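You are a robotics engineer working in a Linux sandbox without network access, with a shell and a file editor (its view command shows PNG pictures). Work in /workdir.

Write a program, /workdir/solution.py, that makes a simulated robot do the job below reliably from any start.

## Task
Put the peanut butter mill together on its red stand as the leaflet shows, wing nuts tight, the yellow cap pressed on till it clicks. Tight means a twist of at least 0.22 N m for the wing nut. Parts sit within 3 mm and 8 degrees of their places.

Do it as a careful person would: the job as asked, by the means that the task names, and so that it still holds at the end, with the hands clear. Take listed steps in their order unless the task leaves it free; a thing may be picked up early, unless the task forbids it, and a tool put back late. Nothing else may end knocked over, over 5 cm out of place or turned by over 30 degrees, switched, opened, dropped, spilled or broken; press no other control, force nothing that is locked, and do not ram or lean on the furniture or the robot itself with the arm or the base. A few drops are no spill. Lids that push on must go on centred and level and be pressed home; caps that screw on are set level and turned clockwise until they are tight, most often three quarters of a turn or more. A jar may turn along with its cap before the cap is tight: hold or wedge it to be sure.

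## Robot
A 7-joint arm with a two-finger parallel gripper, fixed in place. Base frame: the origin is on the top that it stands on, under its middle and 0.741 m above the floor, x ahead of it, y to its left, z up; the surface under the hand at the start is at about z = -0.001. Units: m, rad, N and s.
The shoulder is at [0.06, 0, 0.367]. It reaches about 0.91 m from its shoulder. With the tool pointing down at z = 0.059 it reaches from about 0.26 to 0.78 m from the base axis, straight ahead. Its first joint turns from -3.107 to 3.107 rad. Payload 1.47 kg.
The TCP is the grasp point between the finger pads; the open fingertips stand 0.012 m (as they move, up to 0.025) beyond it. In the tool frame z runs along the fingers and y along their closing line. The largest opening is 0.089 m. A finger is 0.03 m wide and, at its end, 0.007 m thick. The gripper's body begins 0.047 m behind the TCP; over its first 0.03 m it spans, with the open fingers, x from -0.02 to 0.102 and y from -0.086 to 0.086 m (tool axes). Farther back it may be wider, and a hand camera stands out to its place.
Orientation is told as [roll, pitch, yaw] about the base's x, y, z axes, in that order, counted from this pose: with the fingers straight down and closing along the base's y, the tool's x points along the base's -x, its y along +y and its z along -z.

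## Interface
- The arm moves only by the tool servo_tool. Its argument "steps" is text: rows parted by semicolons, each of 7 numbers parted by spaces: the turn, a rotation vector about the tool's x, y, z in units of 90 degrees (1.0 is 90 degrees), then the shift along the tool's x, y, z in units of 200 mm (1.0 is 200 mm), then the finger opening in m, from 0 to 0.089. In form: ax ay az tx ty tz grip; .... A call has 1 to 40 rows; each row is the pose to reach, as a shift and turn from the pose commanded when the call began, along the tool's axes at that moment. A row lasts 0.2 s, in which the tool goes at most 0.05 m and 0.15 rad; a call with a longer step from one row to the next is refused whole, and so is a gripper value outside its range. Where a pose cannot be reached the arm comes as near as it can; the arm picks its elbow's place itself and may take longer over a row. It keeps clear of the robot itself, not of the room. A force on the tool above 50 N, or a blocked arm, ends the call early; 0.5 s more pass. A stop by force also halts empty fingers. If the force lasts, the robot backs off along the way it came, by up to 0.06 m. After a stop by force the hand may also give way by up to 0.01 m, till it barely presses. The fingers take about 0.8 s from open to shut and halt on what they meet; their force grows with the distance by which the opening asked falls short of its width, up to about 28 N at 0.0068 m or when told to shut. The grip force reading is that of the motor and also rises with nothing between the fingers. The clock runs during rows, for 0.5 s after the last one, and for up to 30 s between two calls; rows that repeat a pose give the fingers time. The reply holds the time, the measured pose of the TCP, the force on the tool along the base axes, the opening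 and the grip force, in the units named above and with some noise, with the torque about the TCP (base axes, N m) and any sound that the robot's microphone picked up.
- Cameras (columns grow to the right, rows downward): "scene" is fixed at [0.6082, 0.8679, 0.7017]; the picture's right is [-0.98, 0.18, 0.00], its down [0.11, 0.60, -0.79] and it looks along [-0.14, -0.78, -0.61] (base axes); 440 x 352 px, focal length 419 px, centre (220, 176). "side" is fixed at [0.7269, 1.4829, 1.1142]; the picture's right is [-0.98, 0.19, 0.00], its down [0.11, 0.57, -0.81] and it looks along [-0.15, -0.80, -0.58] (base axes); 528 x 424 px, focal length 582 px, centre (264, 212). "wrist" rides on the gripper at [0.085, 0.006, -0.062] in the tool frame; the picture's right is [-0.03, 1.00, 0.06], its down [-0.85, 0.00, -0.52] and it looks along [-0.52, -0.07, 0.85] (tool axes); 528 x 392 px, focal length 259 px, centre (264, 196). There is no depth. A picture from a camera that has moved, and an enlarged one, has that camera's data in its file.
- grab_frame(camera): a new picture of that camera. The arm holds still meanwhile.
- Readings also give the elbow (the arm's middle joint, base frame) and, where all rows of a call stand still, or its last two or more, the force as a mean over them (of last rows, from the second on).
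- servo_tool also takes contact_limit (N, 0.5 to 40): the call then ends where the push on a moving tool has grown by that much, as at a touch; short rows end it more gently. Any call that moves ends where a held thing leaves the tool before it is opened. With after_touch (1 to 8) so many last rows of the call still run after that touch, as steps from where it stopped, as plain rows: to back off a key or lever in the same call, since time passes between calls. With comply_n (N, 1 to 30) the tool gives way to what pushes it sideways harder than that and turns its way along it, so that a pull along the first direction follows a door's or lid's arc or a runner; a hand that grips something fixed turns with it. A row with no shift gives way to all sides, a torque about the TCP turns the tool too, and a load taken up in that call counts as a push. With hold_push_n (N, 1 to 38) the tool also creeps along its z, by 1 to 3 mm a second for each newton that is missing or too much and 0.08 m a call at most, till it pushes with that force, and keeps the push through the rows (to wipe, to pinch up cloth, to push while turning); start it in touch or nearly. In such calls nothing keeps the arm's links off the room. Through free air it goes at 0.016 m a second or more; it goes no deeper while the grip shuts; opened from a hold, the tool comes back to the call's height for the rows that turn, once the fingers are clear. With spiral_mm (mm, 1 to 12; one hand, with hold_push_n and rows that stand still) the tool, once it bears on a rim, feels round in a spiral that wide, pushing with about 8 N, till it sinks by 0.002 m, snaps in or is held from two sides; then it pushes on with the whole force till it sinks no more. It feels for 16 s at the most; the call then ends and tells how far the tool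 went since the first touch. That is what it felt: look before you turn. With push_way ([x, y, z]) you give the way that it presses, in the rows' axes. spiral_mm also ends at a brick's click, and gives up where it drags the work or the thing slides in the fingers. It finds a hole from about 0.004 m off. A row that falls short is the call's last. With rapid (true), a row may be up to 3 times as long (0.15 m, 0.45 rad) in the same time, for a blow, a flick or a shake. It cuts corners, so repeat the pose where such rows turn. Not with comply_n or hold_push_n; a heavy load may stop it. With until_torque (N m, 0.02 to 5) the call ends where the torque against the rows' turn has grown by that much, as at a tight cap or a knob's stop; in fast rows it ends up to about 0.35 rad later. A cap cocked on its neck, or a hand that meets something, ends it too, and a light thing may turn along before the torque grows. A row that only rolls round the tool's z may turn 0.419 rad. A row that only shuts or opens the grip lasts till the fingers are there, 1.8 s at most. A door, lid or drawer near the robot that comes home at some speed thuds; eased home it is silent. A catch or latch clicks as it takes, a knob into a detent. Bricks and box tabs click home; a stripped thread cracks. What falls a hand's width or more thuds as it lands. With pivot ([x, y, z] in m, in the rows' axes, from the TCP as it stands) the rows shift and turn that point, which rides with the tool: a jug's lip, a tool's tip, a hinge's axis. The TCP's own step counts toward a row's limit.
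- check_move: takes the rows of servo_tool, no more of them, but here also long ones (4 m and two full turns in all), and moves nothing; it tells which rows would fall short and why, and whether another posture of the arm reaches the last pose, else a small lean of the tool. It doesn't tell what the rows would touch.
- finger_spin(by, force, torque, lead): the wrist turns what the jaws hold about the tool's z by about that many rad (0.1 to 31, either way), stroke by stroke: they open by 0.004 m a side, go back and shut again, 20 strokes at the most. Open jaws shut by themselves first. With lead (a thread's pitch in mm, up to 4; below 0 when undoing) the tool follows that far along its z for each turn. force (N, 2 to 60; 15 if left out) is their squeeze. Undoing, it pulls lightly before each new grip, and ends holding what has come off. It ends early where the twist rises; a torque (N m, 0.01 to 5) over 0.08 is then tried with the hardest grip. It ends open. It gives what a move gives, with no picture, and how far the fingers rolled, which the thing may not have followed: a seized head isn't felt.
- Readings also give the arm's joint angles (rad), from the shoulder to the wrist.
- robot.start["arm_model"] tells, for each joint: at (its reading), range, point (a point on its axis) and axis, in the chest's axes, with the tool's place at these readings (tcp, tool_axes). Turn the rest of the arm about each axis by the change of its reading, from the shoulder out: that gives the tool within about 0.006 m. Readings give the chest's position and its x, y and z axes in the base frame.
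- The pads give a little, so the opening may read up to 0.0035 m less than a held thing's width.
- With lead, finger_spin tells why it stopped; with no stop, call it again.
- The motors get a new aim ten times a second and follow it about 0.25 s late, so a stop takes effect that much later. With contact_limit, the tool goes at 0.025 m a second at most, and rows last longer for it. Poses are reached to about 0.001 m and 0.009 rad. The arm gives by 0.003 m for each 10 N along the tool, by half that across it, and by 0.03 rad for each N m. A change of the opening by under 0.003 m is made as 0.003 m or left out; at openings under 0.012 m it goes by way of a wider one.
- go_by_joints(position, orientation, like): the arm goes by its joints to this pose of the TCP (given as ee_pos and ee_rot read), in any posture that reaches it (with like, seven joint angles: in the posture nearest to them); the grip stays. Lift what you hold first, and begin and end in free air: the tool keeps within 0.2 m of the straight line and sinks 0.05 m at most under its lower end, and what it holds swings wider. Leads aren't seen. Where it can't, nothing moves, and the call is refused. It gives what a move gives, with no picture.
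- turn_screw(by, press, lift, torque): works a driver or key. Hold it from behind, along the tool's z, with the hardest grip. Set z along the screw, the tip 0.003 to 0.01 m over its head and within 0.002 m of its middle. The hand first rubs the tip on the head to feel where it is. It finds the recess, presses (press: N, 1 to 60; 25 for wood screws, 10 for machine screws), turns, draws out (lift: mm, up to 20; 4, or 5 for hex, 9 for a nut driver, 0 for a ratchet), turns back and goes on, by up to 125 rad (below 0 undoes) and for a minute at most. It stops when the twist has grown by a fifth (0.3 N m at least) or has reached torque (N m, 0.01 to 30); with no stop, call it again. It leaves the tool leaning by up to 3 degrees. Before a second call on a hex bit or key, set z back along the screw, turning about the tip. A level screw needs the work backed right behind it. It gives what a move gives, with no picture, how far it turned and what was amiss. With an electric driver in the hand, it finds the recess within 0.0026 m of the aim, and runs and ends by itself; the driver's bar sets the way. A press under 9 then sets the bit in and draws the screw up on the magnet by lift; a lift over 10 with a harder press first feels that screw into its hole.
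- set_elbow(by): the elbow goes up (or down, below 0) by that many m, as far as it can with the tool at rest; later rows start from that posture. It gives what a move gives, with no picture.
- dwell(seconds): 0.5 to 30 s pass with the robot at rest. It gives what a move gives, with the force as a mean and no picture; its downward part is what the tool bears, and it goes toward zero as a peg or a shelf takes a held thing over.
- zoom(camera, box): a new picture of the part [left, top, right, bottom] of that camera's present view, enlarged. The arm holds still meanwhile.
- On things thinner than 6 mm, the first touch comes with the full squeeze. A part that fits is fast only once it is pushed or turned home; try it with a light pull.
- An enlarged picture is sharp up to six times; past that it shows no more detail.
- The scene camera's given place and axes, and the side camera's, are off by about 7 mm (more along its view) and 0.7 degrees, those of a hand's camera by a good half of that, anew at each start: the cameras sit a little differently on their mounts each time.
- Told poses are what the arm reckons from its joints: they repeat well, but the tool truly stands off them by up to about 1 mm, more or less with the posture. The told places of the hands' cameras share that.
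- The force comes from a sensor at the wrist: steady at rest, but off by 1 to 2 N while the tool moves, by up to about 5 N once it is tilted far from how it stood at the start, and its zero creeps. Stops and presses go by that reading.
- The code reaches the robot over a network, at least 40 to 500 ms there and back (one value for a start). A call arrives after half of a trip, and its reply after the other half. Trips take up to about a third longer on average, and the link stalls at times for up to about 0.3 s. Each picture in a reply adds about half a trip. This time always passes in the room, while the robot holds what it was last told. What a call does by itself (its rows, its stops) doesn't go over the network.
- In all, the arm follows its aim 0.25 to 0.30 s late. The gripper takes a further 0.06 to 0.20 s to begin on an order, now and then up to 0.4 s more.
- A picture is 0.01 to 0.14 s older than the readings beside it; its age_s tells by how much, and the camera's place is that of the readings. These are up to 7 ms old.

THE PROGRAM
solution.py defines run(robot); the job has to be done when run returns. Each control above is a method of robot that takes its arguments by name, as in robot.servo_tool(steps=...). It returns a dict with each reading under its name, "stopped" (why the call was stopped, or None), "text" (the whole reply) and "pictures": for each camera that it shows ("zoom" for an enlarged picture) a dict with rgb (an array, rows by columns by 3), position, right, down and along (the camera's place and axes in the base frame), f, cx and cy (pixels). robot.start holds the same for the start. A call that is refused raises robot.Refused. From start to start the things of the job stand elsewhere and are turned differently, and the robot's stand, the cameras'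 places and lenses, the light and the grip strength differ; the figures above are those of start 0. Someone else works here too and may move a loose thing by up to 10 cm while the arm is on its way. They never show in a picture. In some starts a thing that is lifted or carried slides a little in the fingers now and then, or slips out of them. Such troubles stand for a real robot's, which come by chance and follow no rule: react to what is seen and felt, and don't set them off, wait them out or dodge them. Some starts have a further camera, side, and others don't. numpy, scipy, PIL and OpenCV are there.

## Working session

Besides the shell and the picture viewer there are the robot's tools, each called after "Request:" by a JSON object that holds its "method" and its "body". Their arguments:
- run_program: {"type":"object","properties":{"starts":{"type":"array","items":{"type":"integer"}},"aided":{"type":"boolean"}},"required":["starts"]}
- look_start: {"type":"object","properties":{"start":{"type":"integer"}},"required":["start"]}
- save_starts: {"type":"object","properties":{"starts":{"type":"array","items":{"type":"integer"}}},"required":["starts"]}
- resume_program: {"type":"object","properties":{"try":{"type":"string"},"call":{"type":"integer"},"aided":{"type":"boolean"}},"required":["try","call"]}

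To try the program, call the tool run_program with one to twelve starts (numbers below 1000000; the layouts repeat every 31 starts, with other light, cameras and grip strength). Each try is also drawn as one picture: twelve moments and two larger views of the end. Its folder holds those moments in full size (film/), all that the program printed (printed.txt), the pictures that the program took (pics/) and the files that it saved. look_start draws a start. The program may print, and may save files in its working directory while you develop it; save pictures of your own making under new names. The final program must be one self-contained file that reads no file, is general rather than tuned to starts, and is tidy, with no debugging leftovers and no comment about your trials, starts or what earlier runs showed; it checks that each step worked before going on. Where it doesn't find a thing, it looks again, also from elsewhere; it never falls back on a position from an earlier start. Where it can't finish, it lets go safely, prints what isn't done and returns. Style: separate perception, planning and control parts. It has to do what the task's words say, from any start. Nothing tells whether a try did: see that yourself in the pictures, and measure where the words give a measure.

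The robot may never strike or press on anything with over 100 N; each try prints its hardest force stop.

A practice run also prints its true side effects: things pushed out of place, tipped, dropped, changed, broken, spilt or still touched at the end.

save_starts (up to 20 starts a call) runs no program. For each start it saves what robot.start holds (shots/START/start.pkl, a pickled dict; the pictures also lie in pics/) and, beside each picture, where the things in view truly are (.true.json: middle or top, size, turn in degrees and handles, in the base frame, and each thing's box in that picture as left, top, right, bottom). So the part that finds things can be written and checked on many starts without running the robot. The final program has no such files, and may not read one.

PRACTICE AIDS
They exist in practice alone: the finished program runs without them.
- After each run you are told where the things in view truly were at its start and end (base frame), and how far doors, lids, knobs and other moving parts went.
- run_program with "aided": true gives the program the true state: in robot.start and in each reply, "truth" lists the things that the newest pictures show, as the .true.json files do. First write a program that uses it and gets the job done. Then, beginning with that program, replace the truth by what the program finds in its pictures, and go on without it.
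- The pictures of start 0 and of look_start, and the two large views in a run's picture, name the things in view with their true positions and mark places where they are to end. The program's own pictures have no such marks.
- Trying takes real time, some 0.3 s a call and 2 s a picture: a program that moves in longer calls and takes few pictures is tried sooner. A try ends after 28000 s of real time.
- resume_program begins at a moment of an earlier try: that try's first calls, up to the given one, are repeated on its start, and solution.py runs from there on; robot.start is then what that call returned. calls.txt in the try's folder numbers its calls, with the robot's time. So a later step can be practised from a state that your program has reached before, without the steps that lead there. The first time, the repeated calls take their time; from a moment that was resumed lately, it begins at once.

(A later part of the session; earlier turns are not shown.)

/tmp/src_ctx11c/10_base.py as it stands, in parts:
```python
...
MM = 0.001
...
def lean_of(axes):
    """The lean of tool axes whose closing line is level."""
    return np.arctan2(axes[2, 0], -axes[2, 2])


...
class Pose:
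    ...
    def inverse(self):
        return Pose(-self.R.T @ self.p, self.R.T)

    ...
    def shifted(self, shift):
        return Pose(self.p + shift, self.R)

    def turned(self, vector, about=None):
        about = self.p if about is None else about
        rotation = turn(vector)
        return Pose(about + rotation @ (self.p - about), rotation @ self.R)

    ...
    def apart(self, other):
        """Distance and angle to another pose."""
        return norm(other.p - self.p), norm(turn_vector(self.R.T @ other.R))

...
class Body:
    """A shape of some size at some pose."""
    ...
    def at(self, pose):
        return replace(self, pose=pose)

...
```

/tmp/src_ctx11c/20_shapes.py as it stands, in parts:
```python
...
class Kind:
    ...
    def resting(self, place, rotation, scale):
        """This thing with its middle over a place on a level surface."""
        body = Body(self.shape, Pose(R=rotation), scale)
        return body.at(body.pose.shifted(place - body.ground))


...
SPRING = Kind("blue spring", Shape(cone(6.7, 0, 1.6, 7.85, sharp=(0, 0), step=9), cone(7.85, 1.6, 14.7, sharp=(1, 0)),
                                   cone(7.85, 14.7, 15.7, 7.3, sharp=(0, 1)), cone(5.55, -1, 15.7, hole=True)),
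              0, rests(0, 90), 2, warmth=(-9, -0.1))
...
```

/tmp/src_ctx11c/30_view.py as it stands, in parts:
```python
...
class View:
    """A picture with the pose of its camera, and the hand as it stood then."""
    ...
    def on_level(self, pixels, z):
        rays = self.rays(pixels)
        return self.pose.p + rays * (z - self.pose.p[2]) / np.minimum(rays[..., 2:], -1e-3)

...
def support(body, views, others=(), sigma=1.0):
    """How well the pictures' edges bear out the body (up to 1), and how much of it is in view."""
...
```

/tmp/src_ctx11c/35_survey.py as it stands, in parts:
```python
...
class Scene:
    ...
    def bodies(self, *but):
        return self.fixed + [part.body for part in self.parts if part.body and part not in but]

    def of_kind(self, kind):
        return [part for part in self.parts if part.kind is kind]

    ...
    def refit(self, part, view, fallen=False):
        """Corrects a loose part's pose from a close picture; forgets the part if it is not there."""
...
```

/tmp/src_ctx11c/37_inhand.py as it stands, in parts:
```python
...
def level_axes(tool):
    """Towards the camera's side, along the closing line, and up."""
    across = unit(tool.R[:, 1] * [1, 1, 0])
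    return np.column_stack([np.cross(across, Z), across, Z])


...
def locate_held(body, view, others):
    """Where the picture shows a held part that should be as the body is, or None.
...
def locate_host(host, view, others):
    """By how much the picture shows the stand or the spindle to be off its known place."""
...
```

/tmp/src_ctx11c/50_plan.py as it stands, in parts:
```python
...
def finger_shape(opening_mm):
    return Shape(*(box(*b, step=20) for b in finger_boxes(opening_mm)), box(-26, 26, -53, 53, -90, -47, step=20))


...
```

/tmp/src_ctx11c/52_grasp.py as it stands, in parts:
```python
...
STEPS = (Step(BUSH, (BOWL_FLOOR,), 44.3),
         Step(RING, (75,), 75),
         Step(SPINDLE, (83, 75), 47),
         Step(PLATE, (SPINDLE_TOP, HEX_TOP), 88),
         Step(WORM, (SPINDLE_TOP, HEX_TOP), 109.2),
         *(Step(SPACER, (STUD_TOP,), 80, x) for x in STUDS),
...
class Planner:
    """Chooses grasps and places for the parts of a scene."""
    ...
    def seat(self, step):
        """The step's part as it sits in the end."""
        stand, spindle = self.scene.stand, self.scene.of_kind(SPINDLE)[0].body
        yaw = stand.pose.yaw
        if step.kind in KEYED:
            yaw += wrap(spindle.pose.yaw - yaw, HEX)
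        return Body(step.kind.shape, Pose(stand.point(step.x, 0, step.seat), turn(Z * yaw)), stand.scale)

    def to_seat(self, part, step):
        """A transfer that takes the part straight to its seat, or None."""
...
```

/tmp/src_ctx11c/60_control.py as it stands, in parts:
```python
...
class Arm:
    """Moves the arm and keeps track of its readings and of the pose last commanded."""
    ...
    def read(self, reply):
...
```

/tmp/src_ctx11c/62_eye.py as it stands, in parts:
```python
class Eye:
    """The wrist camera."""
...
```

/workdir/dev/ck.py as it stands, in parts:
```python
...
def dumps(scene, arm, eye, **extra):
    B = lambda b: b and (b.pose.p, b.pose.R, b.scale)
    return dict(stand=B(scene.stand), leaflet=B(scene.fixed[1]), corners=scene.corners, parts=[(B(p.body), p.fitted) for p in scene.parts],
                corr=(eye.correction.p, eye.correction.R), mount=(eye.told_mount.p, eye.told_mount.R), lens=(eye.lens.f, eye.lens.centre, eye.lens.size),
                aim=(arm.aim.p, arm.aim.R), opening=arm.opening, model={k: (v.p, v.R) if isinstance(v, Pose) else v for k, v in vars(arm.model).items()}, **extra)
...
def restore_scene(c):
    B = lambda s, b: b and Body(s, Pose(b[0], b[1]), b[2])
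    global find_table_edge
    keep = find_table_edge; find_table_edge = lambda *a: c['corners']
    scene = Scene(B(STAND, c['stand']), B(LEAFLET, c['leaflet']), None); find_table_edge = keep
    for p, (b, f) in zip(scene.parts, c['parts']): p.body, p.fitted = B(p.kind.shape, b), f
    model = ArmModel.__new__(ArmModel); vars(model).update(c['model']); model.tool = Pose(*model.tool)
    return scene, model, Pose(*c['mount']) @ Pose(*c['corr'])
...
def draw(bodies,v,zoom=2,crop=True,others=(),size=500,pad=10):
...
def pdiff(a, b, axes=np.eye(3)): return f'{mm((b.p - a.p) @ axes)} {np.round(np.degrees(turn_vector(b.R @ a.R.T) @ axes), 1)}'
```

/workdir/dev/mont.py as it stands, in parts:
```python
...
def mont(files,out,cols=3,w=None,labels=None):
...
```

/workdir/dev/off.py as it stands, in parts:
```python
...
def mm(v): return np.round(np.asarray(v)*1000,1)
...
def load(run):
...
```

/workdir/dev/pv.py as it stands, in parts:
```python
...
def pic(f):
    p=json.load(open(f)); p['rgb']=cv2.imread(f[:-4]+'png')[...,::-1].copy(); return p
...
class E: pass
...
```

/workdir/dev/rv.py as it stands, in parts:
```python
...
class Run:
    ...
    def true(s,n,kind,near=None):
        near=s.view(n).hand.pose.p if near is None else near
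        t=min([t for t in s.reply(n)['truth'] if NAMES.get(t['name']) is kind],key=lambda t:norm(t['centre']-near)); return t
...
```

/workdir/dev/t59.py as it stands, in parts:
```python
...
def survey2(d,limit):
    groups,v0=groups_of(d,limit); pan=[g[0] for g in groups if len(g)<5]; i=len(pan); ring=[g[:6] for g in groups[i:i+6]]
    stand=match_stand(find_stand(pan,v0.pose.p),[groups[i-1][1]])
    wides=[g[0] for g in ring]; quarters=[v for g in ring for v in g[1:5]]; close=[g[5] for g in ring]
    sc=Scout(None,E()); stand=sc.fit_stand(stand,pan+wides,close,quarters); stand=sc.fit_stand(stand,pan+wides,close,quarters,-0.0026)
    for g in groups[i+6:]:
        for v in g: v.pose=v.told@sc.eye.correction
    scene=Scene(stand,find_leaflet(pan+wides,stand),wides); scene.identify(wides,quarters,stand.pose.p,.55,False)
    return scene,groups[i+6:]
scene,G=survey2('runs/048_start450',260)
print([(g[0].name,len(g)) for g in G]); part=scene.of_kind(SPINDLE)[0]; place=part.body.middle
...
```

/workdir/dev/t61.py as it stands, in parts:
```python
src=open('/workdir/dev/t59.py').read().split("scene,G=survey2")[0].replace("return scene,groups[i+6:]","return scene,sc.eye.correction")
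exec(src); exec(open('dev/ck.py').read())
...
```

```bash
cd /workdir && cat dev/pv.py; cat dev/ck.py; cat dev/e13.py; cat dev/res.sh; grep -n -A14 "def locate_host" /tmp/solution_v3_6f262c.py; cat src/52_grasp.py
```

```text
exec(open('/workdir/dev/off.py').read())
import json
def pics(d):
    out=[]
    for f in sorted(glob.glob(d+'/pics/*.json'),key=lambda f:int(os.path.basename(f).split('_')[0])):
        n=os.path.basename(f)[:-5]
        if 'scene' in n or 'side' in n or 'true' in n: continue
        out.append((n,f))
    return out
def pic(f):
    p=json.load(open(f)); p['rgb']=cv2.imread(f[:-4]+'png')[...,::-1].copy(); return p
def groups_of(d,limit=None):
    P=pics(d); groups=[]
    c=pickle.load(open(sorted(glob.glob('/workdir/runs/035_*/ck_0.pkl'))[0],'rb')); told_mount=Pose(*c['mount'])
    for n,f in P[1:limit]:
        v=View(pic(f)); v.hand=Body(finger_shape(89),v.told@told_mount.inverse()); v.name=n
        if 'wrist' in n: groups.append([v])
        else: groups[-1].append(v)
    return groups,View(pic(P[0][1]))
class E: pass
def survey_of(d,limit=None):
    groups,v0=groups_of(d,limit)
    pan=[];i=0
    while len(groups[i])==1: pan.append(groups[i][0]); i+=1
    ring=[]
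    while i<len(groups) and len(groups[i])>=6 and len(ring)<6: ring.append(groups[i][:6]); i+=1
    stand=find_stand(pan,v0.pose.p)
    wides=[g[0] for g in ring]; quarters=[v for g in ring for v in g[1:5]]; close=[g[5] for g in ring]
    sc=Scout(None,E()); stand=sc.fit_stand(stand,pan+wides,close,quarters)
    for g in groups[i:]:
        for v in g: v.pose=v.told@sc.eye.correction
    scene=Scene(stand,find_leaflet(pan+wides,stand),wides)
    return scene,pan,wides,quarters,groups[i:]
import base64, zlib
def dumps(scene, arm, eye, **extra):
    B = lambda b: b and (b.pose.p, b.pose.R, b.scale)
    return dict(stand=B(scene.stand), leaflet=B(scene.fixed[1]), corners=scene.corners, parts=[(B(p.body), p.fitted) for p in scene.parts],
                corr=(eye.correction.p, eye.correction.R), mount=(eye.told_mount.p, eye.told_mount.R), lens=(eye.lens.f, eye.lens.centre, eye.lens.size),
                aim=(arm.aim.p, arm.aim.R), opening=arm.opening, model={k: (v.p, v.R) if isinstance(v, Pose) else v for k, v in vars(arm.model).items()}, **extra)
def checkpoint(robot, name, scene, arm, eye, **extra):
    robot.dwell(seconds=0.5)
    pickle.dump(dumps(scene, arm, eye, call=robot.n, **extra), open(f'ck_{name}.pkl', 'wb')); P('CK', name, robot.n)
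def restore_scene(c):
    B = lambda s, b: b and Body(s, Pose(b[0], b[1]), b[2])
    global find_table_edge
    keep = find_table_edge; find_table_edge = lambda *a: c['corners']
    scene = Scene(B(STAND, c['stand']), B(LEAFLET, c['leaflet']), None); find_table_edge = keep
    for p, (b, f) in zip(scene.parts, c['parts']): p.body, p.fitted = B(p.kind.shape, b), f
    model = ArmModel.__new__(ArmModel); vars(model).update(c['model']); model.tool = Pose(*model.tool)
    return scene, model, Pose(*c['mount']) @ Pose(*c['corr'])
def restore(robot, c):
    scene, model, _ = restore_scene(c)
    arm = Arm.__new__(Arm); arm.robot, arm.model, arm.opening, arm.aim = robot, model, c['opening'], Pose(*c['aim']); arm.has_clicked = False; arm.read(robot.start)
    eye = Eye.__new__(Eye); eye.robot, eye.arm, eye.told_mount, eye.correction = robot, arm, Pose(*c['mount']), Pose(*c['corr'])
    eye.lens = View.__new__(View); eye.lens.f, eye.lens.centre, eye.lens.size = c['lens']
    robot.n = c['call']
    return scene, arm, eye
NAMES = {'brass bush':BUSH,'white thrust ring':RING,'mill spindle':SPINDLE,'toothed grinding plate':PLATE,'feed worm':WORM,'red upper plate':UPPER,'black spacer':SPACER,'blue spring':SPRING,'steel hopper':HOPPER,'mill crank':CRANK,'wing nut':NUT,'yellow end cap':CAP,'spindle block':BLOCK}
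def true_of(robot, kind, near):
    tt = [t for t in robot.truth or () if NAMES.get(t['name']) is kind]
    if not tt: return None
    t = min(tt, key=lambda t: norm(t['centre'] - near))
    return f"d{mm(t['centre'] - near)} yaw {t['yaw']} tilt {t['tilt']}"
def draw(bodies,v,zoom=2,crop=True,others=(),size=500,pad=10):
    im=cv2.resize(v.rgb[...,::-1],None,fx=zoom,fy=zoom,interpolation=cv2.INTER_CUBIC); allp=[]
    for b in bodies:
        l=outline(b,v,[o for o in [*bodies,*others] if o is not b]); Q=(l.pixels+.5)*zoom-.5; allp.append((v.project(b.skin)+.5)*zoom)
        for p in Q: cv2.circle(im,tuple(int(x) for x in np.round(p*16)),12,(0,255,0),-1,cv2.LINE_AA,4)
    if crop:
        Q=np.vstack(allp); c=(Q.min(0)+Q.max(0))/2; h=min(2000,(Q.max(0)-Q.min(0)).max()/2+pad)
        im=cv2.resize(cv2.getRectSubPix(im,(int(2*h),int(2*h)),tuple(map(float,np.clip(c,0,np.array(im.shape[1::-1])-1)))),(size,size))
    return im

def shot(robot, name, bodies, view, others=()):
    cv2.imwrite(f'o_{robot.n:04d}_{name.replace(" ", "_")}.jpg', draw(bodies, view, 1, False, others))
def pdiff(a, b, axes=np.eye(3)): return f'{mm((b.p - a.p) @ axes)} {np.round(np.degrees(turn_vector(b.R @ a.R.T) @ axes), 1)}'
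def spy(robot, job):
    import builtins
    global print
    print = lambda *a, **k: builtins.print(*a, **k) if 'file' in k else (P('PRINT', *a), builtins.print(f'[{robot.n}]', *a))
    def wrap_(cls, name, after=None, before=None):
        f = getattr(cls, name) if cls else globals()[name]
        def g(*a, **k):
            s = before(*a, **k) if before else None
            r = f(*a, **k)
            if after:
                try: after(r, s, *a, **k)
                except Exception: P('SPYERR', traceback.format_exc()[-300:])
            return r
        setattr(cls, name, g) if cls else globals().__setitem__(name, g)
    def ck(name):
        pickle.dump(dumps(job.scene, job.arm, job.eye, call=robot.n, k=name), open(f'ck_{name}.pkl', 'wb'))
    def b_do(s, step):
        k = STEPS.index(step); P('=====', k, step.kind.name, 'call', robot.n)
        if not os.path.exists(f'ck_{k}.pkl'): robot.dwell(seconds=0.5); ck(k)
    wrap_(Job, 'do', before=b_do)
    def a_refit(r, b0, s, part, view, **k):
        b = part.body or b0; P('refit', r, pdiff(b0.pose, b.pose), np.round(support(b, [view], s.bodies(part)), 2), true_of(robot, part.kind, b.middle))
        if not r: shot(robot, 'refit', [b], view)
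    wrap_(Scene, 'refit', a_refit, lambda s, part, view, **k: part.body)
    def desc(t):
        f = lambda a: 'l%.2f y%d c%.1f' % (np.arctan2(a.path[0].R[2, 0], -a.path[0].R[2, 2]), np.degrees(wrap(heading(a.path[0].R[:, 1]) + np.pi / 2 - job.arm.model.bearing(a.path[0].p))), a.cost)
        return f'[{f(t.source)} > {f(t.target)} ={t.cost:.1f}] w{t.grip.width}'
    wrap_(Hand, 'take', before=lambda s, part, plan: P('take', desc(plan)))
    def a_held(r, _, body, view, others, *more):
        b = r or body; P('inhand', bool(r), pdiff(body.pose, b.pose, level_axes(view.hand.pose)), np.round(support(b, [view], others), 2), true_of(robot, job.hand.part.kind, b.middle)); shot(robot, 'held', [b], view, others)
        pickle.dump((robot.n, job.hand.part.kind.name, body.pose.p, body.pose.R, body.scale), open('held.pkl', 'ab'))
    wrap_(None, 'locate_held', a_held)
    def a_host(r, _, host, view, others):
        b = host.at(host.pose.shifted(r)); P('host', mm(r @ level_axes(view.hand.pose)), np.round(support(b, [view], others), 2)); shot(robot, 'host', [b], view, others)
    wrap_(None, 'locate_host', a_host)
    wrap_(Fitter, 'lower', lambda r, _, s, step, seat: P('gap', mm(r), mm(s.hand.held.pose.p - seat.p)[:2], true_of(robot, s.hand.part.kind, s.hand.held.middle)))
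    def a_seated(r, _, s, part, seat, views):
        b = part.body or seat; P('seated', part.fitted, pdiff(seat.pose, b.pose), np.round(support(b, views, s.bodies(part)), 2), true_of(robot, part.kind, seat.middle)); shot(robot, 'after', [b], views[0], s.bodies(part))
    wrap_(Scene, 'spot_seated', a_seated)
    def a_travel(r, q0, s, pose, room, load=None):
        if not r:
            goal = s.model.solve(pose); P('TRAVELFAIL', mm(pose.p), 'from', np.round(q0, 2), 'now', np.round(s.joints, 2), 'goal', goal is not None and np.round(goal, 2), 'stopped', s.stopped)
            if hasattr(job, 'scene'): pickle.dump(dumps(job.scene, job.arm, job.eye, call=robot.n, q0=q0, pose=(pose.p, pose.R), width=s.width), open(f'tf_{robot.n}.pkl', 'wb'))
    wrap_(Arm, 'travel', a_travel, lambda s, *a, **k: s.joints)
    def a_turned(r, _, part, view, others):
        P('turned', pdiff(part.body.pose, r.pose), np.round(support(r, [view], others), 2), 'stand yaw', np.degrees(job.scene.stand.pose.yaw), true_of(robot, part.kind, r.middle)); shot(robot, 'turned', [r], view, others)
    wrap_(None, 'locate_turned', a_turned)
    def report(*a, **k):
        for p in job.scene.parts if hasattr(job, 'scene') else ():
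            if not p.body: P('MISSING', p.kind.name)
    def a_search(r, _, s, planner, part, *more): P('found', mm(part.body.middle), np.degrees(part.body.pose.tilt), true_of(robot, part.kind, part.body.middle)); report()
    wrap_(Scout, 'search', a_search, lambda *a: P('SEARCH'))
    wrap_(Job, 'prepare', lambda *a: (report(), P('scale', job.scene.scale, 'stand', mm(job.scene.stand.pose.p), np.degrees(job.scene.stand.pose.yaw))))
def main(robot):
    global Job
    if 'CK' in globals():
        job = Job.__new__(Job); job.scene, job.arm, job.eye = restore(robot, CK); job.scout = Scout(job.arm, job.eye); job.chosen = {}; job.hand = None
        job.scout.survey = lambda: job.scene
        keep = Job.persist; Job.persist = lambda s, action, *a: bool(a) and STEPS.index(a[0]) < CK['k'] or keep(s, action, *a)
    else: job = Job(robot)
    spy(robot, job); cls = Job; Job = lambda robot: job
    try: final_run(robot)
    finally:
        pickle.dump(dumps(job.scene, job.arm, job.eye, call=robot.n), open('ck_end.pkl', 'wb'))
#!/bin/bash
# res.sh runs/NNN_x/ck_name.pkl dev/x.py : build with an embedded checkpoint CK
cd /workdir
python3 -c "
import base64,pickle,sys
b=open('$1','rb').read(); print('CK = pickle.loads(base64.b64decode(%r))'%base64.b64encode(b)); print('call',pickle.loads(b)['call'],file=sys.stderr)" > /tmp/ck_embed.py
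shift; dev/build.sh dev/ck.py /tmp/ck_embed.py "$@"
1129:def locate_host(host, view, others):
1130-    """By how much the picture shows the stand or the spindle to be off its known place."""
1131-    guesses = host, scan([host], [view], 3.5 * MM, 0.6 * MM, others)[0][1]
1132-    fits = [refine(guess, [view], others, 1.2 * MM, x=1 * MM, y=1 * MM) for guess in guesses]
1133-    scores = [support(fit, [view], others)[0] - 20 * norm(fit.pose.p - host.pose.p) for fit in fits]
1134-    return (fits[np.argmax(scores)].pose.p - host.pose.p) * (max(scores) > 0.45)
1135-
1136-
1137-# =============================================================================
1138-# Planning: the arm's reach, the hand's room, routes and grasps
1139-# =============================================================================
1140-
1141-class ArmModel:
1142-    """Forward and inverse kinematics from the model that the robot tells."""
1143-
@dataclass(frozen=True)
class Step:
    """A step of the leaflet, in the stand's axes (mm).

    The part goes down at x. Its foot passes the ledges, heights at which it may catch
    on the mill, and ends at the height seat.
    """
    kind: Kind
    ledges: tuple
    seat: float
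    x: float = 0.0

    @property
    def entry(self):
        return self.ledges[0]

    @property
    def rise(self):
        """The length (m) of its way down."""
        return (self.entry - self.seat) * MM


SPINDLE_TOP, HEX_TOP, STUD_TOP = 207.4, 191.2, 136.0
STUDS = (-STUD_X, STUD_X)
KEYED = (PLATE, WORM, CRANK)
STEPS = (Step(BUSH, (BOWL_FLOOR,), 44.3),
         Step(RING, (75,), 75),
         Step(SPINDLE, (83, 75), 47),
         Step(PLATE, (SPINDLE_TOP, HEX_TOP), 88),
         Step(WORM, (SPINDLE_TOP, HEX_TOP), 109.2),
         *(Step(SPACER, (STUD_TOP,), 80, x) for x in STUDS),
         Step(UPPER, (SPINDLE_TOP, STUD_TOP), 97.9),
         *(Step(SPRING, (STUD_TOP,), 106.8, x) for x in STUDS),
         *(Step(NUT, (STUD_TOP,), 131.2, x) for x in STUDS),
         Step(HOPPER, (SPINDLE_TOP, 150, 123.3), 112.3),
         Step(CRANK, (SPINDLE_TOP, HEX_TOP), 175.2),
         Step(CAP, (SPINDLE_TOP,), 198.8))

PAD_SPOTS = np.array(list(itertools.product(np.arange(-14, 14.5, 2), [0], -np.arange(2, 32, 0.4)))) * MM


@dataclass(frozen=True)
class Grip:
    """A way to take a part (mm): the pads lie on two lines along its axis, from low to top.

    The lines are centred on x, in the part's axes, but for aside. The camera's side faces
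    any of the yaws, and the lines lie by any of the offsets off the pads' middle. The pads
    stay above floor. With a lean outside leans, the grip only serves to move the part about
    on the table. A rough grip takes the part as a lump, whichever way it lies, and may turn it.
    """
    width: float
    low: float
    top: float
    floor: float = None
    x: float = 0.0
    aside: float = 0.0
    yaws: tuple = tuple(circle(24))
    offsets: tuple = (0, 8, -8)
    leans: tuple = (-0.25, 0.85)
    rough: bool = False
    cost: float = 0.0

    def openings(self, body, spares):
        """The openings that are wider than the body by these spares (mm)."""
        return np.minimum((self.width * body.scale + np.array(spares)) * MM, FULL_OPENING)

    def holds(self, body, axes, ground_z):
        """For each offset that holds firmly enough: the tool's best pose with these axes, and its cost."""
        across = unit(-axes[:, 1] @ body.pose.R * [1, 1, 0])
        middle = self.x * X + self.aside * across
        lines = np.array([[body.point(*(middle + side * across + z * Z))
                           for z in self.top + spaced(6, 1) * (self.low - self.top)]
                          for side in (-self.width / 2, self.width / 2)])
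        lines[..., 2] = np.maximum(lines[..., 2], ground_z + 3.55 * MM)
        tips = lines[:, 0].mean(0) - PAD_SPOTS @ axes.T
        corners = tips[:, None] + PAD_HALF * np.outer((-1, 1), axes[:, 0])
        clear = (corners[..., 2] > ground_z + (1.5 + abs(axes[2, 1]) * (self.width / 2 + 12)) * MM).all(1)
        if axes[:, 2] @ body.pose.R[:, 2] < -0.3:
            clear &= (body.pose.local(corners)[..., 2] > (self.floor or self.low) * body.scale * MM).all(1)
        on_pads = (lines - tips[:, None, None]) @ axes
        inside = np.minimum(PAD_HALF - np.abs(on_pads[..., 0]), -on_pads[..., 2])
        firmness = np.clip(inside / (3 * MM), 0, 1).mean(2).min(1) * clear
        merit = firmness + 2 * PAD_SPOTS[:, 2] + 20 * np.minimum(inside, 6 * MM).mean((1, 2))
        choices = {(merit - 8 * np.abs(on_pads[..., 0].mean((1, 2)) - offset * MM)).argmax(): offset
                   for offset in self.offsets[::-1]}
        for best, offset in choices.items():
            if firmness[best] > 0.15:
                yield (Pose(tips[best] - fingertip(self.width * body.scale * MM) * axes[:, 2], axes),
                       self.cost + 2 * (1 - firmness[best]) + 0.06 * abs(offset))


ACROSS, NO_LEAN = (np.pi / 2, -np.pi / 2), (9, 9)
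GRIPS = {
    BUSH: [Grip(32, 23.4, 30.7), Grip(32, 21.7, 30.7, floor=2, leans=NO_LEAN), Grip(20, 1, 8, leans=NO_LEAN)],
    RING: [Grip(32, 1.5, 8)],
    SPINDLE: [Grip(12, 105, 130, floor=95, yaws=tuple(circle(6) + HEX / 2), leans=(-0.5, 1.2)),
< truncated lines 259-290 >
....kind is NUT and abs(part.body.pose.R[2, 0]) > 0.14


def holds(part):
    """The ways to hold a resting part: cost, grip and tool pose.

    The closing line is level, or else rolled about the axis of a round part that lies on its side.
    """
    ground, pose = part.body.ground, part.body.pose
    grips = [] if is_askew(part) else GRIPS[part.kind]
    if part.kind is NUT or part.body.radius < SMALL and pose.tilt > 0.3:
        grips = [*grips, *lump_grips(part.body)]
    for grip in grips:
        body = part.body.at(Pose(ground)) if grip.rough else part.body
        rolls = ROLLS if abs(body.pose.R[2, 2]) < 0.95 and grip.yaws == Grip.yaws else (0,)
        for yaw, lean in itertools.product(grip.yaws, LEANS):
            level, axis = leaning(body.pose.yaw + yaw, lean), body.pose.R[:, 2]
            for roll in rolls if abs(level[:, 1] @ axis) < 0.1 else ():
                for tool, cost in grip.holds(body, turn(axis * roll) @ level, ground[2]):
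                    yield cost + 1.5 * abs(roll), grip, tool


def resting_lean(part, tool):
    """The lean with which a hold keeps the part's posture, once its closing line is rolled level."""
    closing = tool.R[:, 1]
    level = unit(np.cross(Z, part.body.pose.R[:, 2])) if abs(closing[2]) > 0.1 else closing
    return lean_of(between(closing, level * np.sign(level @ closing)) @ tool.R)


@dataclass
class Access:
    """The tool's poses from a grasp up into free air, and the opening that there is room for."""
    path: list
    opening: float
    cost: float


@dataclass
class Transfer:
    """How a part is taken, and put where the goal is."""
    grip: Grip
    source: Access
    target: Access
    goal: Body
    cost: float


ROOMY = 6 * MM
SPARES = (16, 7)


def tightness(gap):
    """The cost of a gap that is less than roomy."""
    return 1.5 * (1 - gap / ROOMY) ** 2


def cheapest(options):
    return min(filter(None, options), key=lambda option: option.cost, default=None)


class Planner:
    """Chooses grasps and places for the parts of a scene."""

    def __init__(self, model, scene, camera):
        self.model, self.scene, self.camera = model, scene, camera
        self.bare = Room([scene.stand], scene.table_z, camera)
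        self.failed_poses = []

    def room(self, *but, more=()):
        return Room([*self.scene.bodies(*but), self.scene.wall, *more], self.scene.table_z, self.camera)

    def strain(self, tool):
        """A cost for how far the wrist leans and turns."""
        twist = wrap(heading(tool.R[:, 0]) - self.model.bearing(tool.p))
        return 0.6 * abs(tool.R[2, 0]) - 0.2 * tool.R[2, 0] + 0.02 * twist ** 2

    def mistrust(self, path):
        """A cost for each time that the hand has failed to get to about one of these poses, or to grasp there."""
        return sum(max(np.divide(pose.apart(failed), (0.02, 0.3))) < 1 for pose in path for failed in self.failed_poses)

    def access(self, room, tool, openings, rises, body=None):
        """The best way to the tool's pose, or None; on its way back it first goes up by any of the rises.

        The body is what it is to grasp there.
        """
        joints = self.model.solve(tool) if room.for_hand(tool, openings[-1], 1 * MM) > 0.8 * MM else None
        if joints is None or room.for_arm(self.model.forward(joints)[1]) < 0.01:
            return None
        back, itself, found = -tool.R[:, 2], body and Room([body], -np.inf, self.camera), []
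        if body and itself.for_hand(tool, openings[-1] - 4 * MM, 1 * MM) < 0:
            return None
        around = towards(heading(tool.R[:, 1]) + circle(8))
        least = tightness(room.for_hand(tool, openings[-1], ROOMY))
        ways = (0.06 * Z, 0.02 * Z + 0.08 * back, 0.09 * unit(back * [1, 1, 0.15]),
                *(0.06 * Z + 0.03 * around[::2]), *(0.03 * Z + 0.05 * around))
        for rank, (rise, way) in enumerate(itertools.product(rises, ways)):
            path, cost = [tool, tool.shifted(rise * Z), tool.shifted(rise * Z + way)], 0.2 * np.sqrt(rank)
            if found and cheapest(found).cost < cost + least or room.for_hand(path[-1], openings[-1], 0.013) < 0.012:
                continue
            if body and any(room.for_points(body.skin[::3] + rise * Z + share * way, 4 * MM) < 3 * MM
                            for share in spaced(8, 1)):
                continue
            postures = [joints, self.model.settle(path[1], joints), self.model.solve(path[2])]
            if any(q is None or np.abs(q - joints).max() > 1.0 for q in postures):
                continue
            cost += 0.5 * max(self.model.awkwardness(q) for q in postures) + self.mistrust(path)
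            poses = [tool] + [a.blend(b, share) for a, b in zip(path, path[1:])
                              for share in spaced(norm(b.p - a.p), 0.014)]
            for narrower, opening in enumerate(openings):
                gap = min(room.for_hand(pose, opening, ROOMY) for pose in poses)
                if gap > 1.2 * MM and not (body and any(itself.for_hand(pose, opening, 1 * MM) < 0.5 * MM
                                                        for pose in poses)):
                    found.append(Access(path, opening, cost + 0.4 * narrower + tightness(gap)))
                    if gap > 5 * MM:
                        return cheapest(found)
        return cheapest(found)

    def transfer(self, part, options, rise=0.016, spares=SPARES):
        """A good transfer among the options (cost, grip, tool pose that takes, tool pose that lets go), or None.

        To let go, the fingers open by any of the spares (mm) and then go up by rise.
        """
        room, lifts = self.room(part), self.lifts(part)
        known, best = {}, None

        def access(body, tool, grip, margins, rises):
            key = (np.round(np.r_[tool.p, tool.R.ravel()] * 1e4).astype(int).tobytes(), grip.width, margins, rises)
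            if key not in known:
                known[key] = self.access(room, tool, grip.openings(body, margins), rises, body)
            return known[key]

        def is_better(cost):
            return not best or cost < best.cost - 0.1 - 0.004 * len(known)

        options = [(cost + self.strain(tool) + self.strain(end), grip, tool, end) for cost, grip, tool, end in options]
        for cost, grip, tool, end in sorted(options, key=lambda option: option[0]):
            source = is_better(cost) and access(part.body, tool, grip, SPARES, lifts)
            if source and is_better(cost + source.cost):
                goal = part.body.at(end @ tool.inverse() @ part.body.pose)
                if target := access(goal, end, grip, spares, (rise,)):
                    best = cheapest([best, Transfer(grip, source, target, goal, cost + source.cost + target.cost)])
        return best

    def lifts(self, part):
        """By how much a part may rise before it moves aside: enough to come off what it is threaded on."""
        stand, foot = self.scene.stand, part.body.pose.p
        for step in STEPS:
            mouth = stand.point(step.x, 0, step.entry)
            if step.kind is part.kind and norm((mouth - foot)[:2]) < 0.015:
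                return (max(mouth[2] - foot[2], 0) + 0.01,)
        return (0.045,) if part.kind is SPINDLE and part.body.pose.tilt < 0.3 else (0.01, 0.003, 0.022)

    def seat(self, step):
        """The step's part as it sits in the end."""
        stand, spindle = self.scene.stand, self.scene.of_kind(SPINDLE)[0].body
        yaw = stand.pose.yaw
        if step.kind in KEYED:
            yaw += wrap(spindle.pose.yaw - yaw, HEX)
        return Body(step.kind.shape, Pose(stand.point(step.x, 0, step.seat), turn(Z * yaw)), stand.scale)

    def to_seat(self, part, step):
        """A transfer that takes the part straight to its seat, or None."""
        seat, options = self.seat(step), []
        count = round(2 * np.pi / step.kind.period) if step.kind.period and step.kind is not NUT else 24
        goals = [seat.pose.turned(Z * yaw) for yaw in circle(count)]
        for cost, grip, tool in holds(part) if part.body.pose.tilt < 1.8 else ():
            hold = part.body.pose.inverse() @ tool
            if grip.leans[0] <= lean_of(hold.R) <= grip.leans[1]:
                options += [(cost, grip, tool, goal @ hold) for goal in goals]
        return self.transfer(part, options, step.rise * seat.scale + 0.016, SPARES[1:])

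    def free_spots(self, part):
        """Roomy places on the table within easy reach, the best first."""
        scene = self.scene
        chart = Chart(scene.stand.pose.p, 0.45, 0.015)
        places = chart.points(np.dstack(np.meshgrid(*[np.arange(chart.count)] * 2)))
        things = np.vstack([body.skin[::4, :2] for body in scene.bodies(part)])
        sides = unit(np.roll(scene.corners, -1, 0) - scene.corners)
        inward = np.cross(Z, sides) * np.sign(np.cross(sides[0], sides[1])[2])
        inside = ((places[..., None, :] - scene.corners) * inward).sum(-1).min(-1)
        merit = (np.minimum(cKDTree(things).query(places[..., :2])[0], 0.13)
                 - 0.2 * np.abs(self.model.span(places) - 0.47) - 0.05 * norm(places - part.body.middle))
        usable = ((inside > 0.12) & (np.abs(self.model.span(places) - 0.47) < 0.17)
                  & (scene.wall.pose.local(places)[..., 1] < -0.08))
        return list(itertools.islice(chart.peaks(np.where(usable, merit, -1), 0.08, -0.5), 3))

    def releases(self, part, hold, lean, spot):
        """Options that end a hold with that lean, as low over a spot as the part and the hand can go."""
        cost, grip, tool = hold
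        grasp = part.body.pose.inverse() @ tool
        if -0.95 < lean < 1.58:
            rotation = leaning(self.model.bearing(spot), lean) @ grasp.R.T
            end = part.kind.resting(spot, rotation, part.body.scale).pose @ grasp
            drop = max(0.0, 1.4 * MM - self.bare.over_table(end, grip.width * part.body.scale * MM).min())
            for yaw in circle(12) if drop < 8 * MM else ():
                yield cost + 100 * drop, grip, tool, end.shifted(drop * Z).turned(Z * yaw, spot)

    def righting(self, part, ways, spot):
        """A transfer that tips the part into a more upright posture, or near enough to fall into it."""
        tilts = {round(Pose(R=posture).tilt, 3) for posture in part.kind.postures}
        tilts, options = [tilt for tilt in tilts if tilt < part.body.pose.tilt - 0.12], []
        for (cost, grip, tool), tilt, short, side in itertools.product(ways, tilts, (0, 0.2, 0.42), (1, -1)):
            if not grip.rough:
                lean = wrap(lean_of(part.body.pose.R.T @ tool.R) + side * (tilt + short))
                options += self.releases(part, (cost + 0.6 * tilt + 2 * short, grip, tool), lean, spot)
        return self.transfer(part, options)

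    def tipping(self, part, ways, spot):
        """A transfer that stands a wing nut on the end of its lower wing, from where it tips on to its foot."""
        if not is_askew(part):
            return None
        wings = part.body.pose.R[:, 0]
        axes = leaning(heading(wings * wings[2]), -0.04)
        tool = Pose(part.body.ground + 1.5 * MM * Z - fingertip(ENDWAYS.width * MM) * axes[:, 2], axes)
        return self.transfer(part, self.releases(part, (0, ENDWAYS, tool), 1.16, spot), spares=(70,))

    def moving(self, part, ways, spot):
        """A transfer that keeps the part's posture; if it lies, its top ends pointing away from the robot."""
        axis, outward = part.body.pose.R[:, 2], towards(self.model.bearing(spot))
        options = [option for hold in ways for option in self.releases(part, hold, resting_lean(part, hold[2]), spot)]
        return self.transfer(part, [(cost, grip, tool, end) for cost, grip, tool, end in options
                                    if outward @ end.R @ tool.R.T @ axis > 0.9 * norm(axis[:2]) - 0.2])

    def to_table(self, part):
        """A transfer that leaves the part more upright, or else where it is easier to take; or None."""
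        ways = list(holds(part))
        plans = (plan(part, ways, spot) for plan, spot in itertools.product(
            (self.tipping, self.righting, self.moving), self.free_spots(part)))
        return next(filter(None, plans), None)

    def aside(self, part, plan):
        """The transfer of a held part, changed to end on a free spot or else where it began."""
        room, tool = self.room(part), plan.source.path[0]
        leans = [lean_of(part.body.pose.R.T @ tool.R)] * (not plan.grip.rough) + [resting_lean(part, tool)]
        for lean, spot in itertools.product(leans, self.free_spots(part) if part.kind is not SPINDLE else ()):
            ends = [end for *_, end in self.releases(part, (0, plan.grip, tool), lean, spot)]
            for end in sorted(ends, key=self.strain):
                goal = part.body.at(end @ tool.inverse() @ part.body.pose)
                if access := self.access(room, end, [plan.target.opening], [0.016], goal):
                    return replace(plan, target=access, goal=goal)
        return replace(plan, target=plan.source, goal=part.body)

    def loose_parts(self):
        """The parts that lie about and may be moved."""
        return [part for part in self.scene.parts
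                if part.body and not part.fitted and part.kind not in (BLOCK, SPINDLE)]

    def neighbours(self, part):
        """The loose parts that may be in the hand's way to this one, the nearest first."""
        gaps = {other: norm(other.body.skin - part.body.middle).min() for other in self.loose_parts()}
        return sorted((other for other in gaps if gaps[other] < 0.1 and other is not part), key=gaps.get)

    def gets_boxed_in(self, part):
        """Whether the mill, as it will have grown by a loose part's turn, leaves the hand no sure way to that part."""
        stand, body = self.scene.stand, part.body
        outward = (body.middle - stand.pose.p) * [1, 1, 0]
        if norm(outward) > 0.2:
            return False
        earlier = STEPS[:max(k for k, step in enumerate(STEPS) if step.kind is part.kind)]
        mill = [Body(step.kind.shape, Pose(stand.point(step.x, 0, step.seat) + 5 * MM * unit(outward),
                                           stand.pose.R @ turn(Z * yaw)), stand.scale)
                for step in earlier for yaw in circle(4 if step.kind is NUT else 1, np.pi)]
        room = self.room(*self.loose_parts(), more=mill)
        return not any(self.access(room, tool, grip.openings(body, SPARES), self.lifts(part), body)
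                       for _, grip, tool in holds(part))

    def from_above(self, part, tips, yaws, opening):
        """The best way for the tips of upright fingers to that point on a fitted part, or None."""
        room = self.room(part)
        ways = [self.access(room, Pose(tips + fingertip(opening) * Z, leaning(yaw)), [opening], [0.008])
                for yaw in yaws]
        return cheapest(way and replace(way, cost=way.cost + self.strain(way.path[0])) for way in ways)
```

```bash
cd /workdir && cat > dev/t62.py <<'EOF'
src=open('/workdir/dev/t59.py').read().split("scene,G=survey2")[0].replace("return scene,groups[i+6:]","return scene,sc.eye.correction").replace("-0.0026","TZ")
import json
T=json.load(open('shots/466/pics/000_side.true.json')); T=T if isinstance(T,list) else T.get('things',T)
for t in T: print(t['name'],t.get('centre'),t.get('size'))
st=[t for t in T if 'stand' in t['name']][0]; TZ=st['centre'][2]-st['size'][2]/2
exec(src); exec(open('dev/ck.py').read())
scene,corr=survey2('runs/053_start466',50)
r=E(); r.start=pickle.load(open('shots/466/start.pkl','rb')); arm=Arm(r); eye=Eye(r,arm); eye.correction=corr
pl=Planner(arm.model,scene,eye.mount)
for s in STEPS[:9]: p=[p for p in scene.of_kind(s.kind) if not p.fitted][0]; p.body=pl.seat(s); p.fitted=True
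pickle.dump(dumps(scene,arm,eye,call=223,k=9),open('/tmp/ck466.pkl','wb')); print([p.kind.name for p in scene.parts if not p.body],TZ,scene.stand.pose.p,scene.scale,[mm(p.body.middle) for p in scene.of_kind(SPRING)])
EOF
python dev/t62.py
```

```text
brass bush [0.391, 0.318, 0.009] [0.029, 0.031, 0.03]
white thrust ring [0.443, 0.001, -0.002] [0.029, 0.031, 0.008]
mill spindle [0.554, 0.267, 0.076] [0.023, 0.023, 0.153]
toothed grinding plate [0.719, 0.381, 0.005] [0.08, 0.08, 0.02]
feed worm [0.389, -0.076, 0.026] [0.034, 0.034, 0.063]
red upper plate [0.225, -0.032, 0.007] [0.16, 0.088, 0.024]
black spacer [0.259, -0.144, 0.003] [0.017, 0.017, 0.017]
blue spring [0.149, 0.198, 0.002] [0.016, 0.016, 0.015]
black spacer [0.468, 0.472, 0.003] [0.017, 0.017, 0.017]
blue spring [0.225, 0.188, 0.002] [0.016, 0.016, 0.015]
steel hopper [0.755, 0.239, 0.023] [0.095, 0.095, 0.056]
mill crank [0.297, -0.23, 0.023] [0.122, 0.024, 0.057]
wing nut [0.508, 0.416, 0.003] [0.036, 0.016, 0.021]
wing nut [0.311, 0.208, 0.003] [0.036, 0.016, 0.021]
yellow end cap [0.461, 0.246, 0.002] [0.022, 0.022, 0.015]
leaflet [0.617, -0.134, 0.12] [0.398, 0.183, 0.252]Traceback (most recent call last):
  File "/workdir/dev/t62.py", line 5, in <module>
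    st=[t for t in T if 'stand' in t['name']][0]; TZ=st['centre'][2]-st['size'][2]/2
       ~~~~~~~~~~~~~~~~~~~~~~~~~~~~~~~~~~~~~~^^^
IndexError: list index out of range
```

```bash
cd /workdir && sed -i "s/^st=.*/TZ=-0.0056/; /^for t in T/d" dev/t62.py && python dev/t62.py && cat > dev/t63.py <<'EOF'
exec(open('/workdir/dev/pv.py').read()); exec(open('dev/ck.py').read())
c=pickle.load(open('/tmp/ck466.pkl','rb')); scene,model,mount=restore_scene(c); corr=Pose(*c['corr']); tm=Pose(*c['mount'])
def V(n,w):
    v=View(pic(f'runs/053_start466/pics/{n}_zoom.json'),corr); v.hand=Body(finger_shape(w),v.told@tm.inverse()); return v
pl=Planner(model,scene,mount)
v0,v1,v2,v3=V(263,31),V(271,14),V(272,14),V(278,22)
part=scene.of_kind(SPRING)[1]
g=v0.on_level(v0.size/2,scene.table_z+.007); g[2]=scene.table_z
part.body=SPRING.resting(g,np.eye(3),scene.scale); print(scene.refit(part,v0),mm(part.body.middle))
plan=pl.to_seat(part,STEPS[9])
print([ (pdiff(p,v0.hand.pose)) for p in plan.source.path]); print([ (pdiff(p,v1.hand.pose)) for p in plan.target.path],lean_of(v1.hand.pose.R), plan.grip)
load=part.body.at(plan.source.path[0].inverse()@part.body.pose); print('load',mm(load.pose.p))
held=load.at(v1.hand.pose@load.pose); others=scene.bodies(part)
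fit=locate_held(held,v1,others); ax=level_axes(v1.hand.pose)
print(pdiff(held.pose,fit.pose,ax),support(held,[v1],others),support(fit,[v1],others))
h=locate_host(scene.stand,v2,[b for b in others if b is not scene.stand]+[fit]); print(mm(h@ax))
print('end',pdiff(plan.target.path[-1],v3.hand.pose,ax))
mont([draw([held],v1,others=others),draw([fit],v1,others=others),draw([scene.stand.at(scene.stand.pose.shifted(h))],v2,1,False,others)],'/tmp/m466.png',3,500)
EOF
python dev/t63.py
```

```text
[] -0.0056 [ 0.38  0.13 -0.01] 0.9524720373904915 [array([430.5, 168.6, 104.1]), array([150.1, 196.3,   2.4])]
True [225.3 188.4   2.4]
['[ 0.8 -1.8 69.6] [0.2 0.  0.1]', '[ 0.8 -1.8 59.6] [0.2 0.  0.1]', '[ 0.8 -1.8 -0.4] [0.2 0.  0.1]']
['[ 4.3 -5.4 43.8] [-0.2 -0.  60.1]', '[ 4.3 -5.4 -0.1] [-0.2 -0.  60.1]', '[  4.3  -5.4 -60.1] [-0.2 -0.  60.1]'] -0.20121580388760915 Grip(width=15.7, low=3, top=15.7, floor=2, x=0.0, aside=0.0, yaws=(np.float64(0.0), np.float64(0.2617993877991494), np.float64(0.5235987755982988), np.float64(0.7853981633974483), np.float64(1.0471975511965976), np.float64(1.3089969389957472), np.float64(1.5707963267948966), np.float64(1.832595714594046), np.float64(2.0943951023931953), np.float64(2.356194490192345), np.float64(2.6179938779914944), np.float64(2.8797932657906435), np.float64(3.141592653589793), np.float64(3.4033920413889427), np.float64(3.665191429188092), np.float64(3.926990816987241), np.float64(4.1887902047863905), np.float64(4.4505895925855405), np.float64(4.71238898038469), np.float64(4.974188368183839), np.float64(5.235987755982989), np.float64(5.497787143782138), np.float64(5.759586531581287), np.float64(6.021385919380436)), offsets=(0, 8, -8), leans=(-0.25, 0.85), rough=False, cost=0.0)
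load [12.8 -0.  28.2]
[ 0.7 -0.1  0. ] [ 0.  0. -0.] (np.float64(0.5084455929396858), np.float64(0.7697127208901126)) (np.float64(0.5684708358482332), np.float64(0.7675400861191727))
[ 0.  -0.3  0. ]
end [-7.9  5.  -0.6] [-0.   0.7 60.1]
```

View /tmp/m466.png

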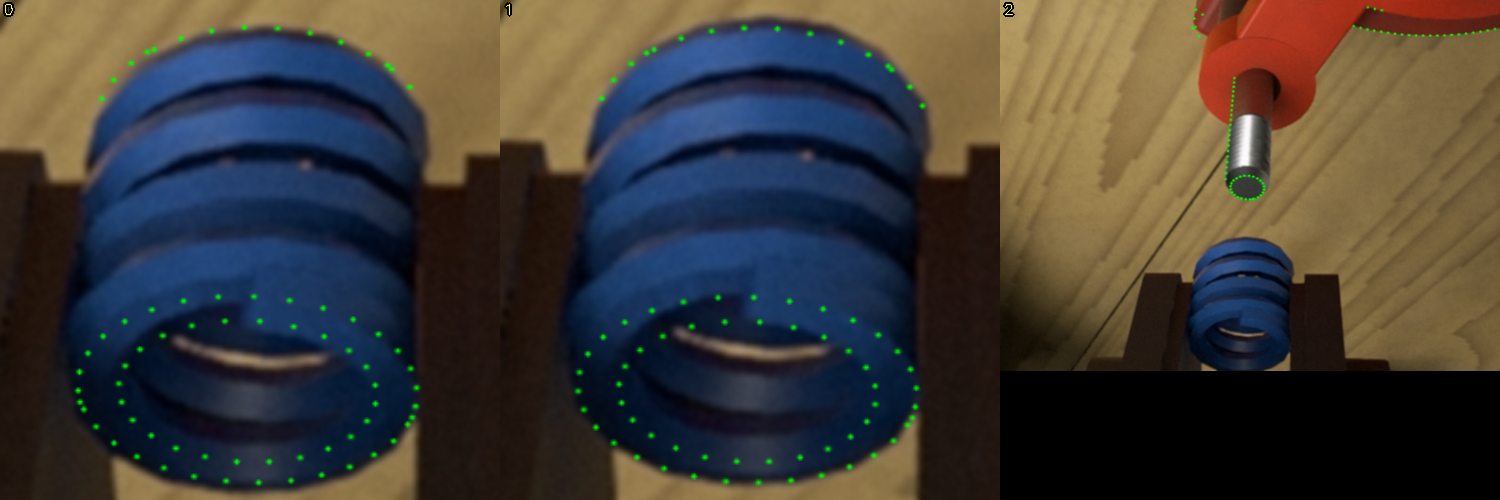

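```bash
cd /workdir && cat >> dev/t63.py <<'EOF'
print('applied',pdiff(v1.hand.pose,v3.hand.pose,ax))
print('v2 box',v2.f,v2.centre,'v1',v1.f,v1.centre)
rng=np.random.default_rng(0); ims=[]
for k in range(30):
    w=rng.choice([12,13,14,15]); v1=V(271,w)
    b=held.at(held.pose.shifted(rng.normal(0,.25*MM,3)).turned(Z*rng.uniform(0,6.3)))
    f=locate_held(b,v1,others)
    if f is None or f.pose.apart(b.pose)[0]>1.5*MM: print(k,w,f and pdiff(b.pose,f.pose,ax),f and support(f,[v1],others),support(b,[v1],others)); ims+=[draw([f],v1,1,False,others)] if f else []
if ims: mont(ims[:6],'/tmp/m466.png',3,500)
EOF
python dev/t63.py | tail -n +8 | cut -c1-250
```

```text
applied [-11.4  -1.   59.5] [-0.5  0.6 -0. ]
v2 box 778.3 [312.7 208.2] v1 671.7 [320.1 101.2]
2 14 [ 8.5 -0.2 -3.7] [-0.   0.   0.1] (np.float64(0.6247541531077636), np.float64(0.7820194763032214)) (np.float64(0.4529066281655668), np.float64(0.7611991287859176))
13 13 [ 8.7 -0.3 -4.3] [0.  0.  0.1] (np.float64(0.6207564446125063), np.float64(0.7182661171740093)) (np.float64(0.4589729451939065), np.float64(0.6943789186482116))
16 13 [ 9.  -0.1 -4.1] [-0.   0.   0.1] (np.float64(0.6013147904762338), np.float64(0.7286359763426506)) (np.float64(0.46977410316409274), np.float64(0.7302172684763701))
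28 12 [ 9.  -0.3 -4.5] [-0.  0.  0.] (np.float64(0.6261926436815252), np.float64(0.6589156190292763)) (np.float64(0.4199486674223496), np.float64(0.6598286888329954))
29 12 [ 8.3  0.1 -4.2] [ 0.  0. -0.] (np.float64(0.6066060884185417), np.float64(0.6407560648873667)) (np.float64(0.5155128259676638), np.float64(0.6511135337460006))
```

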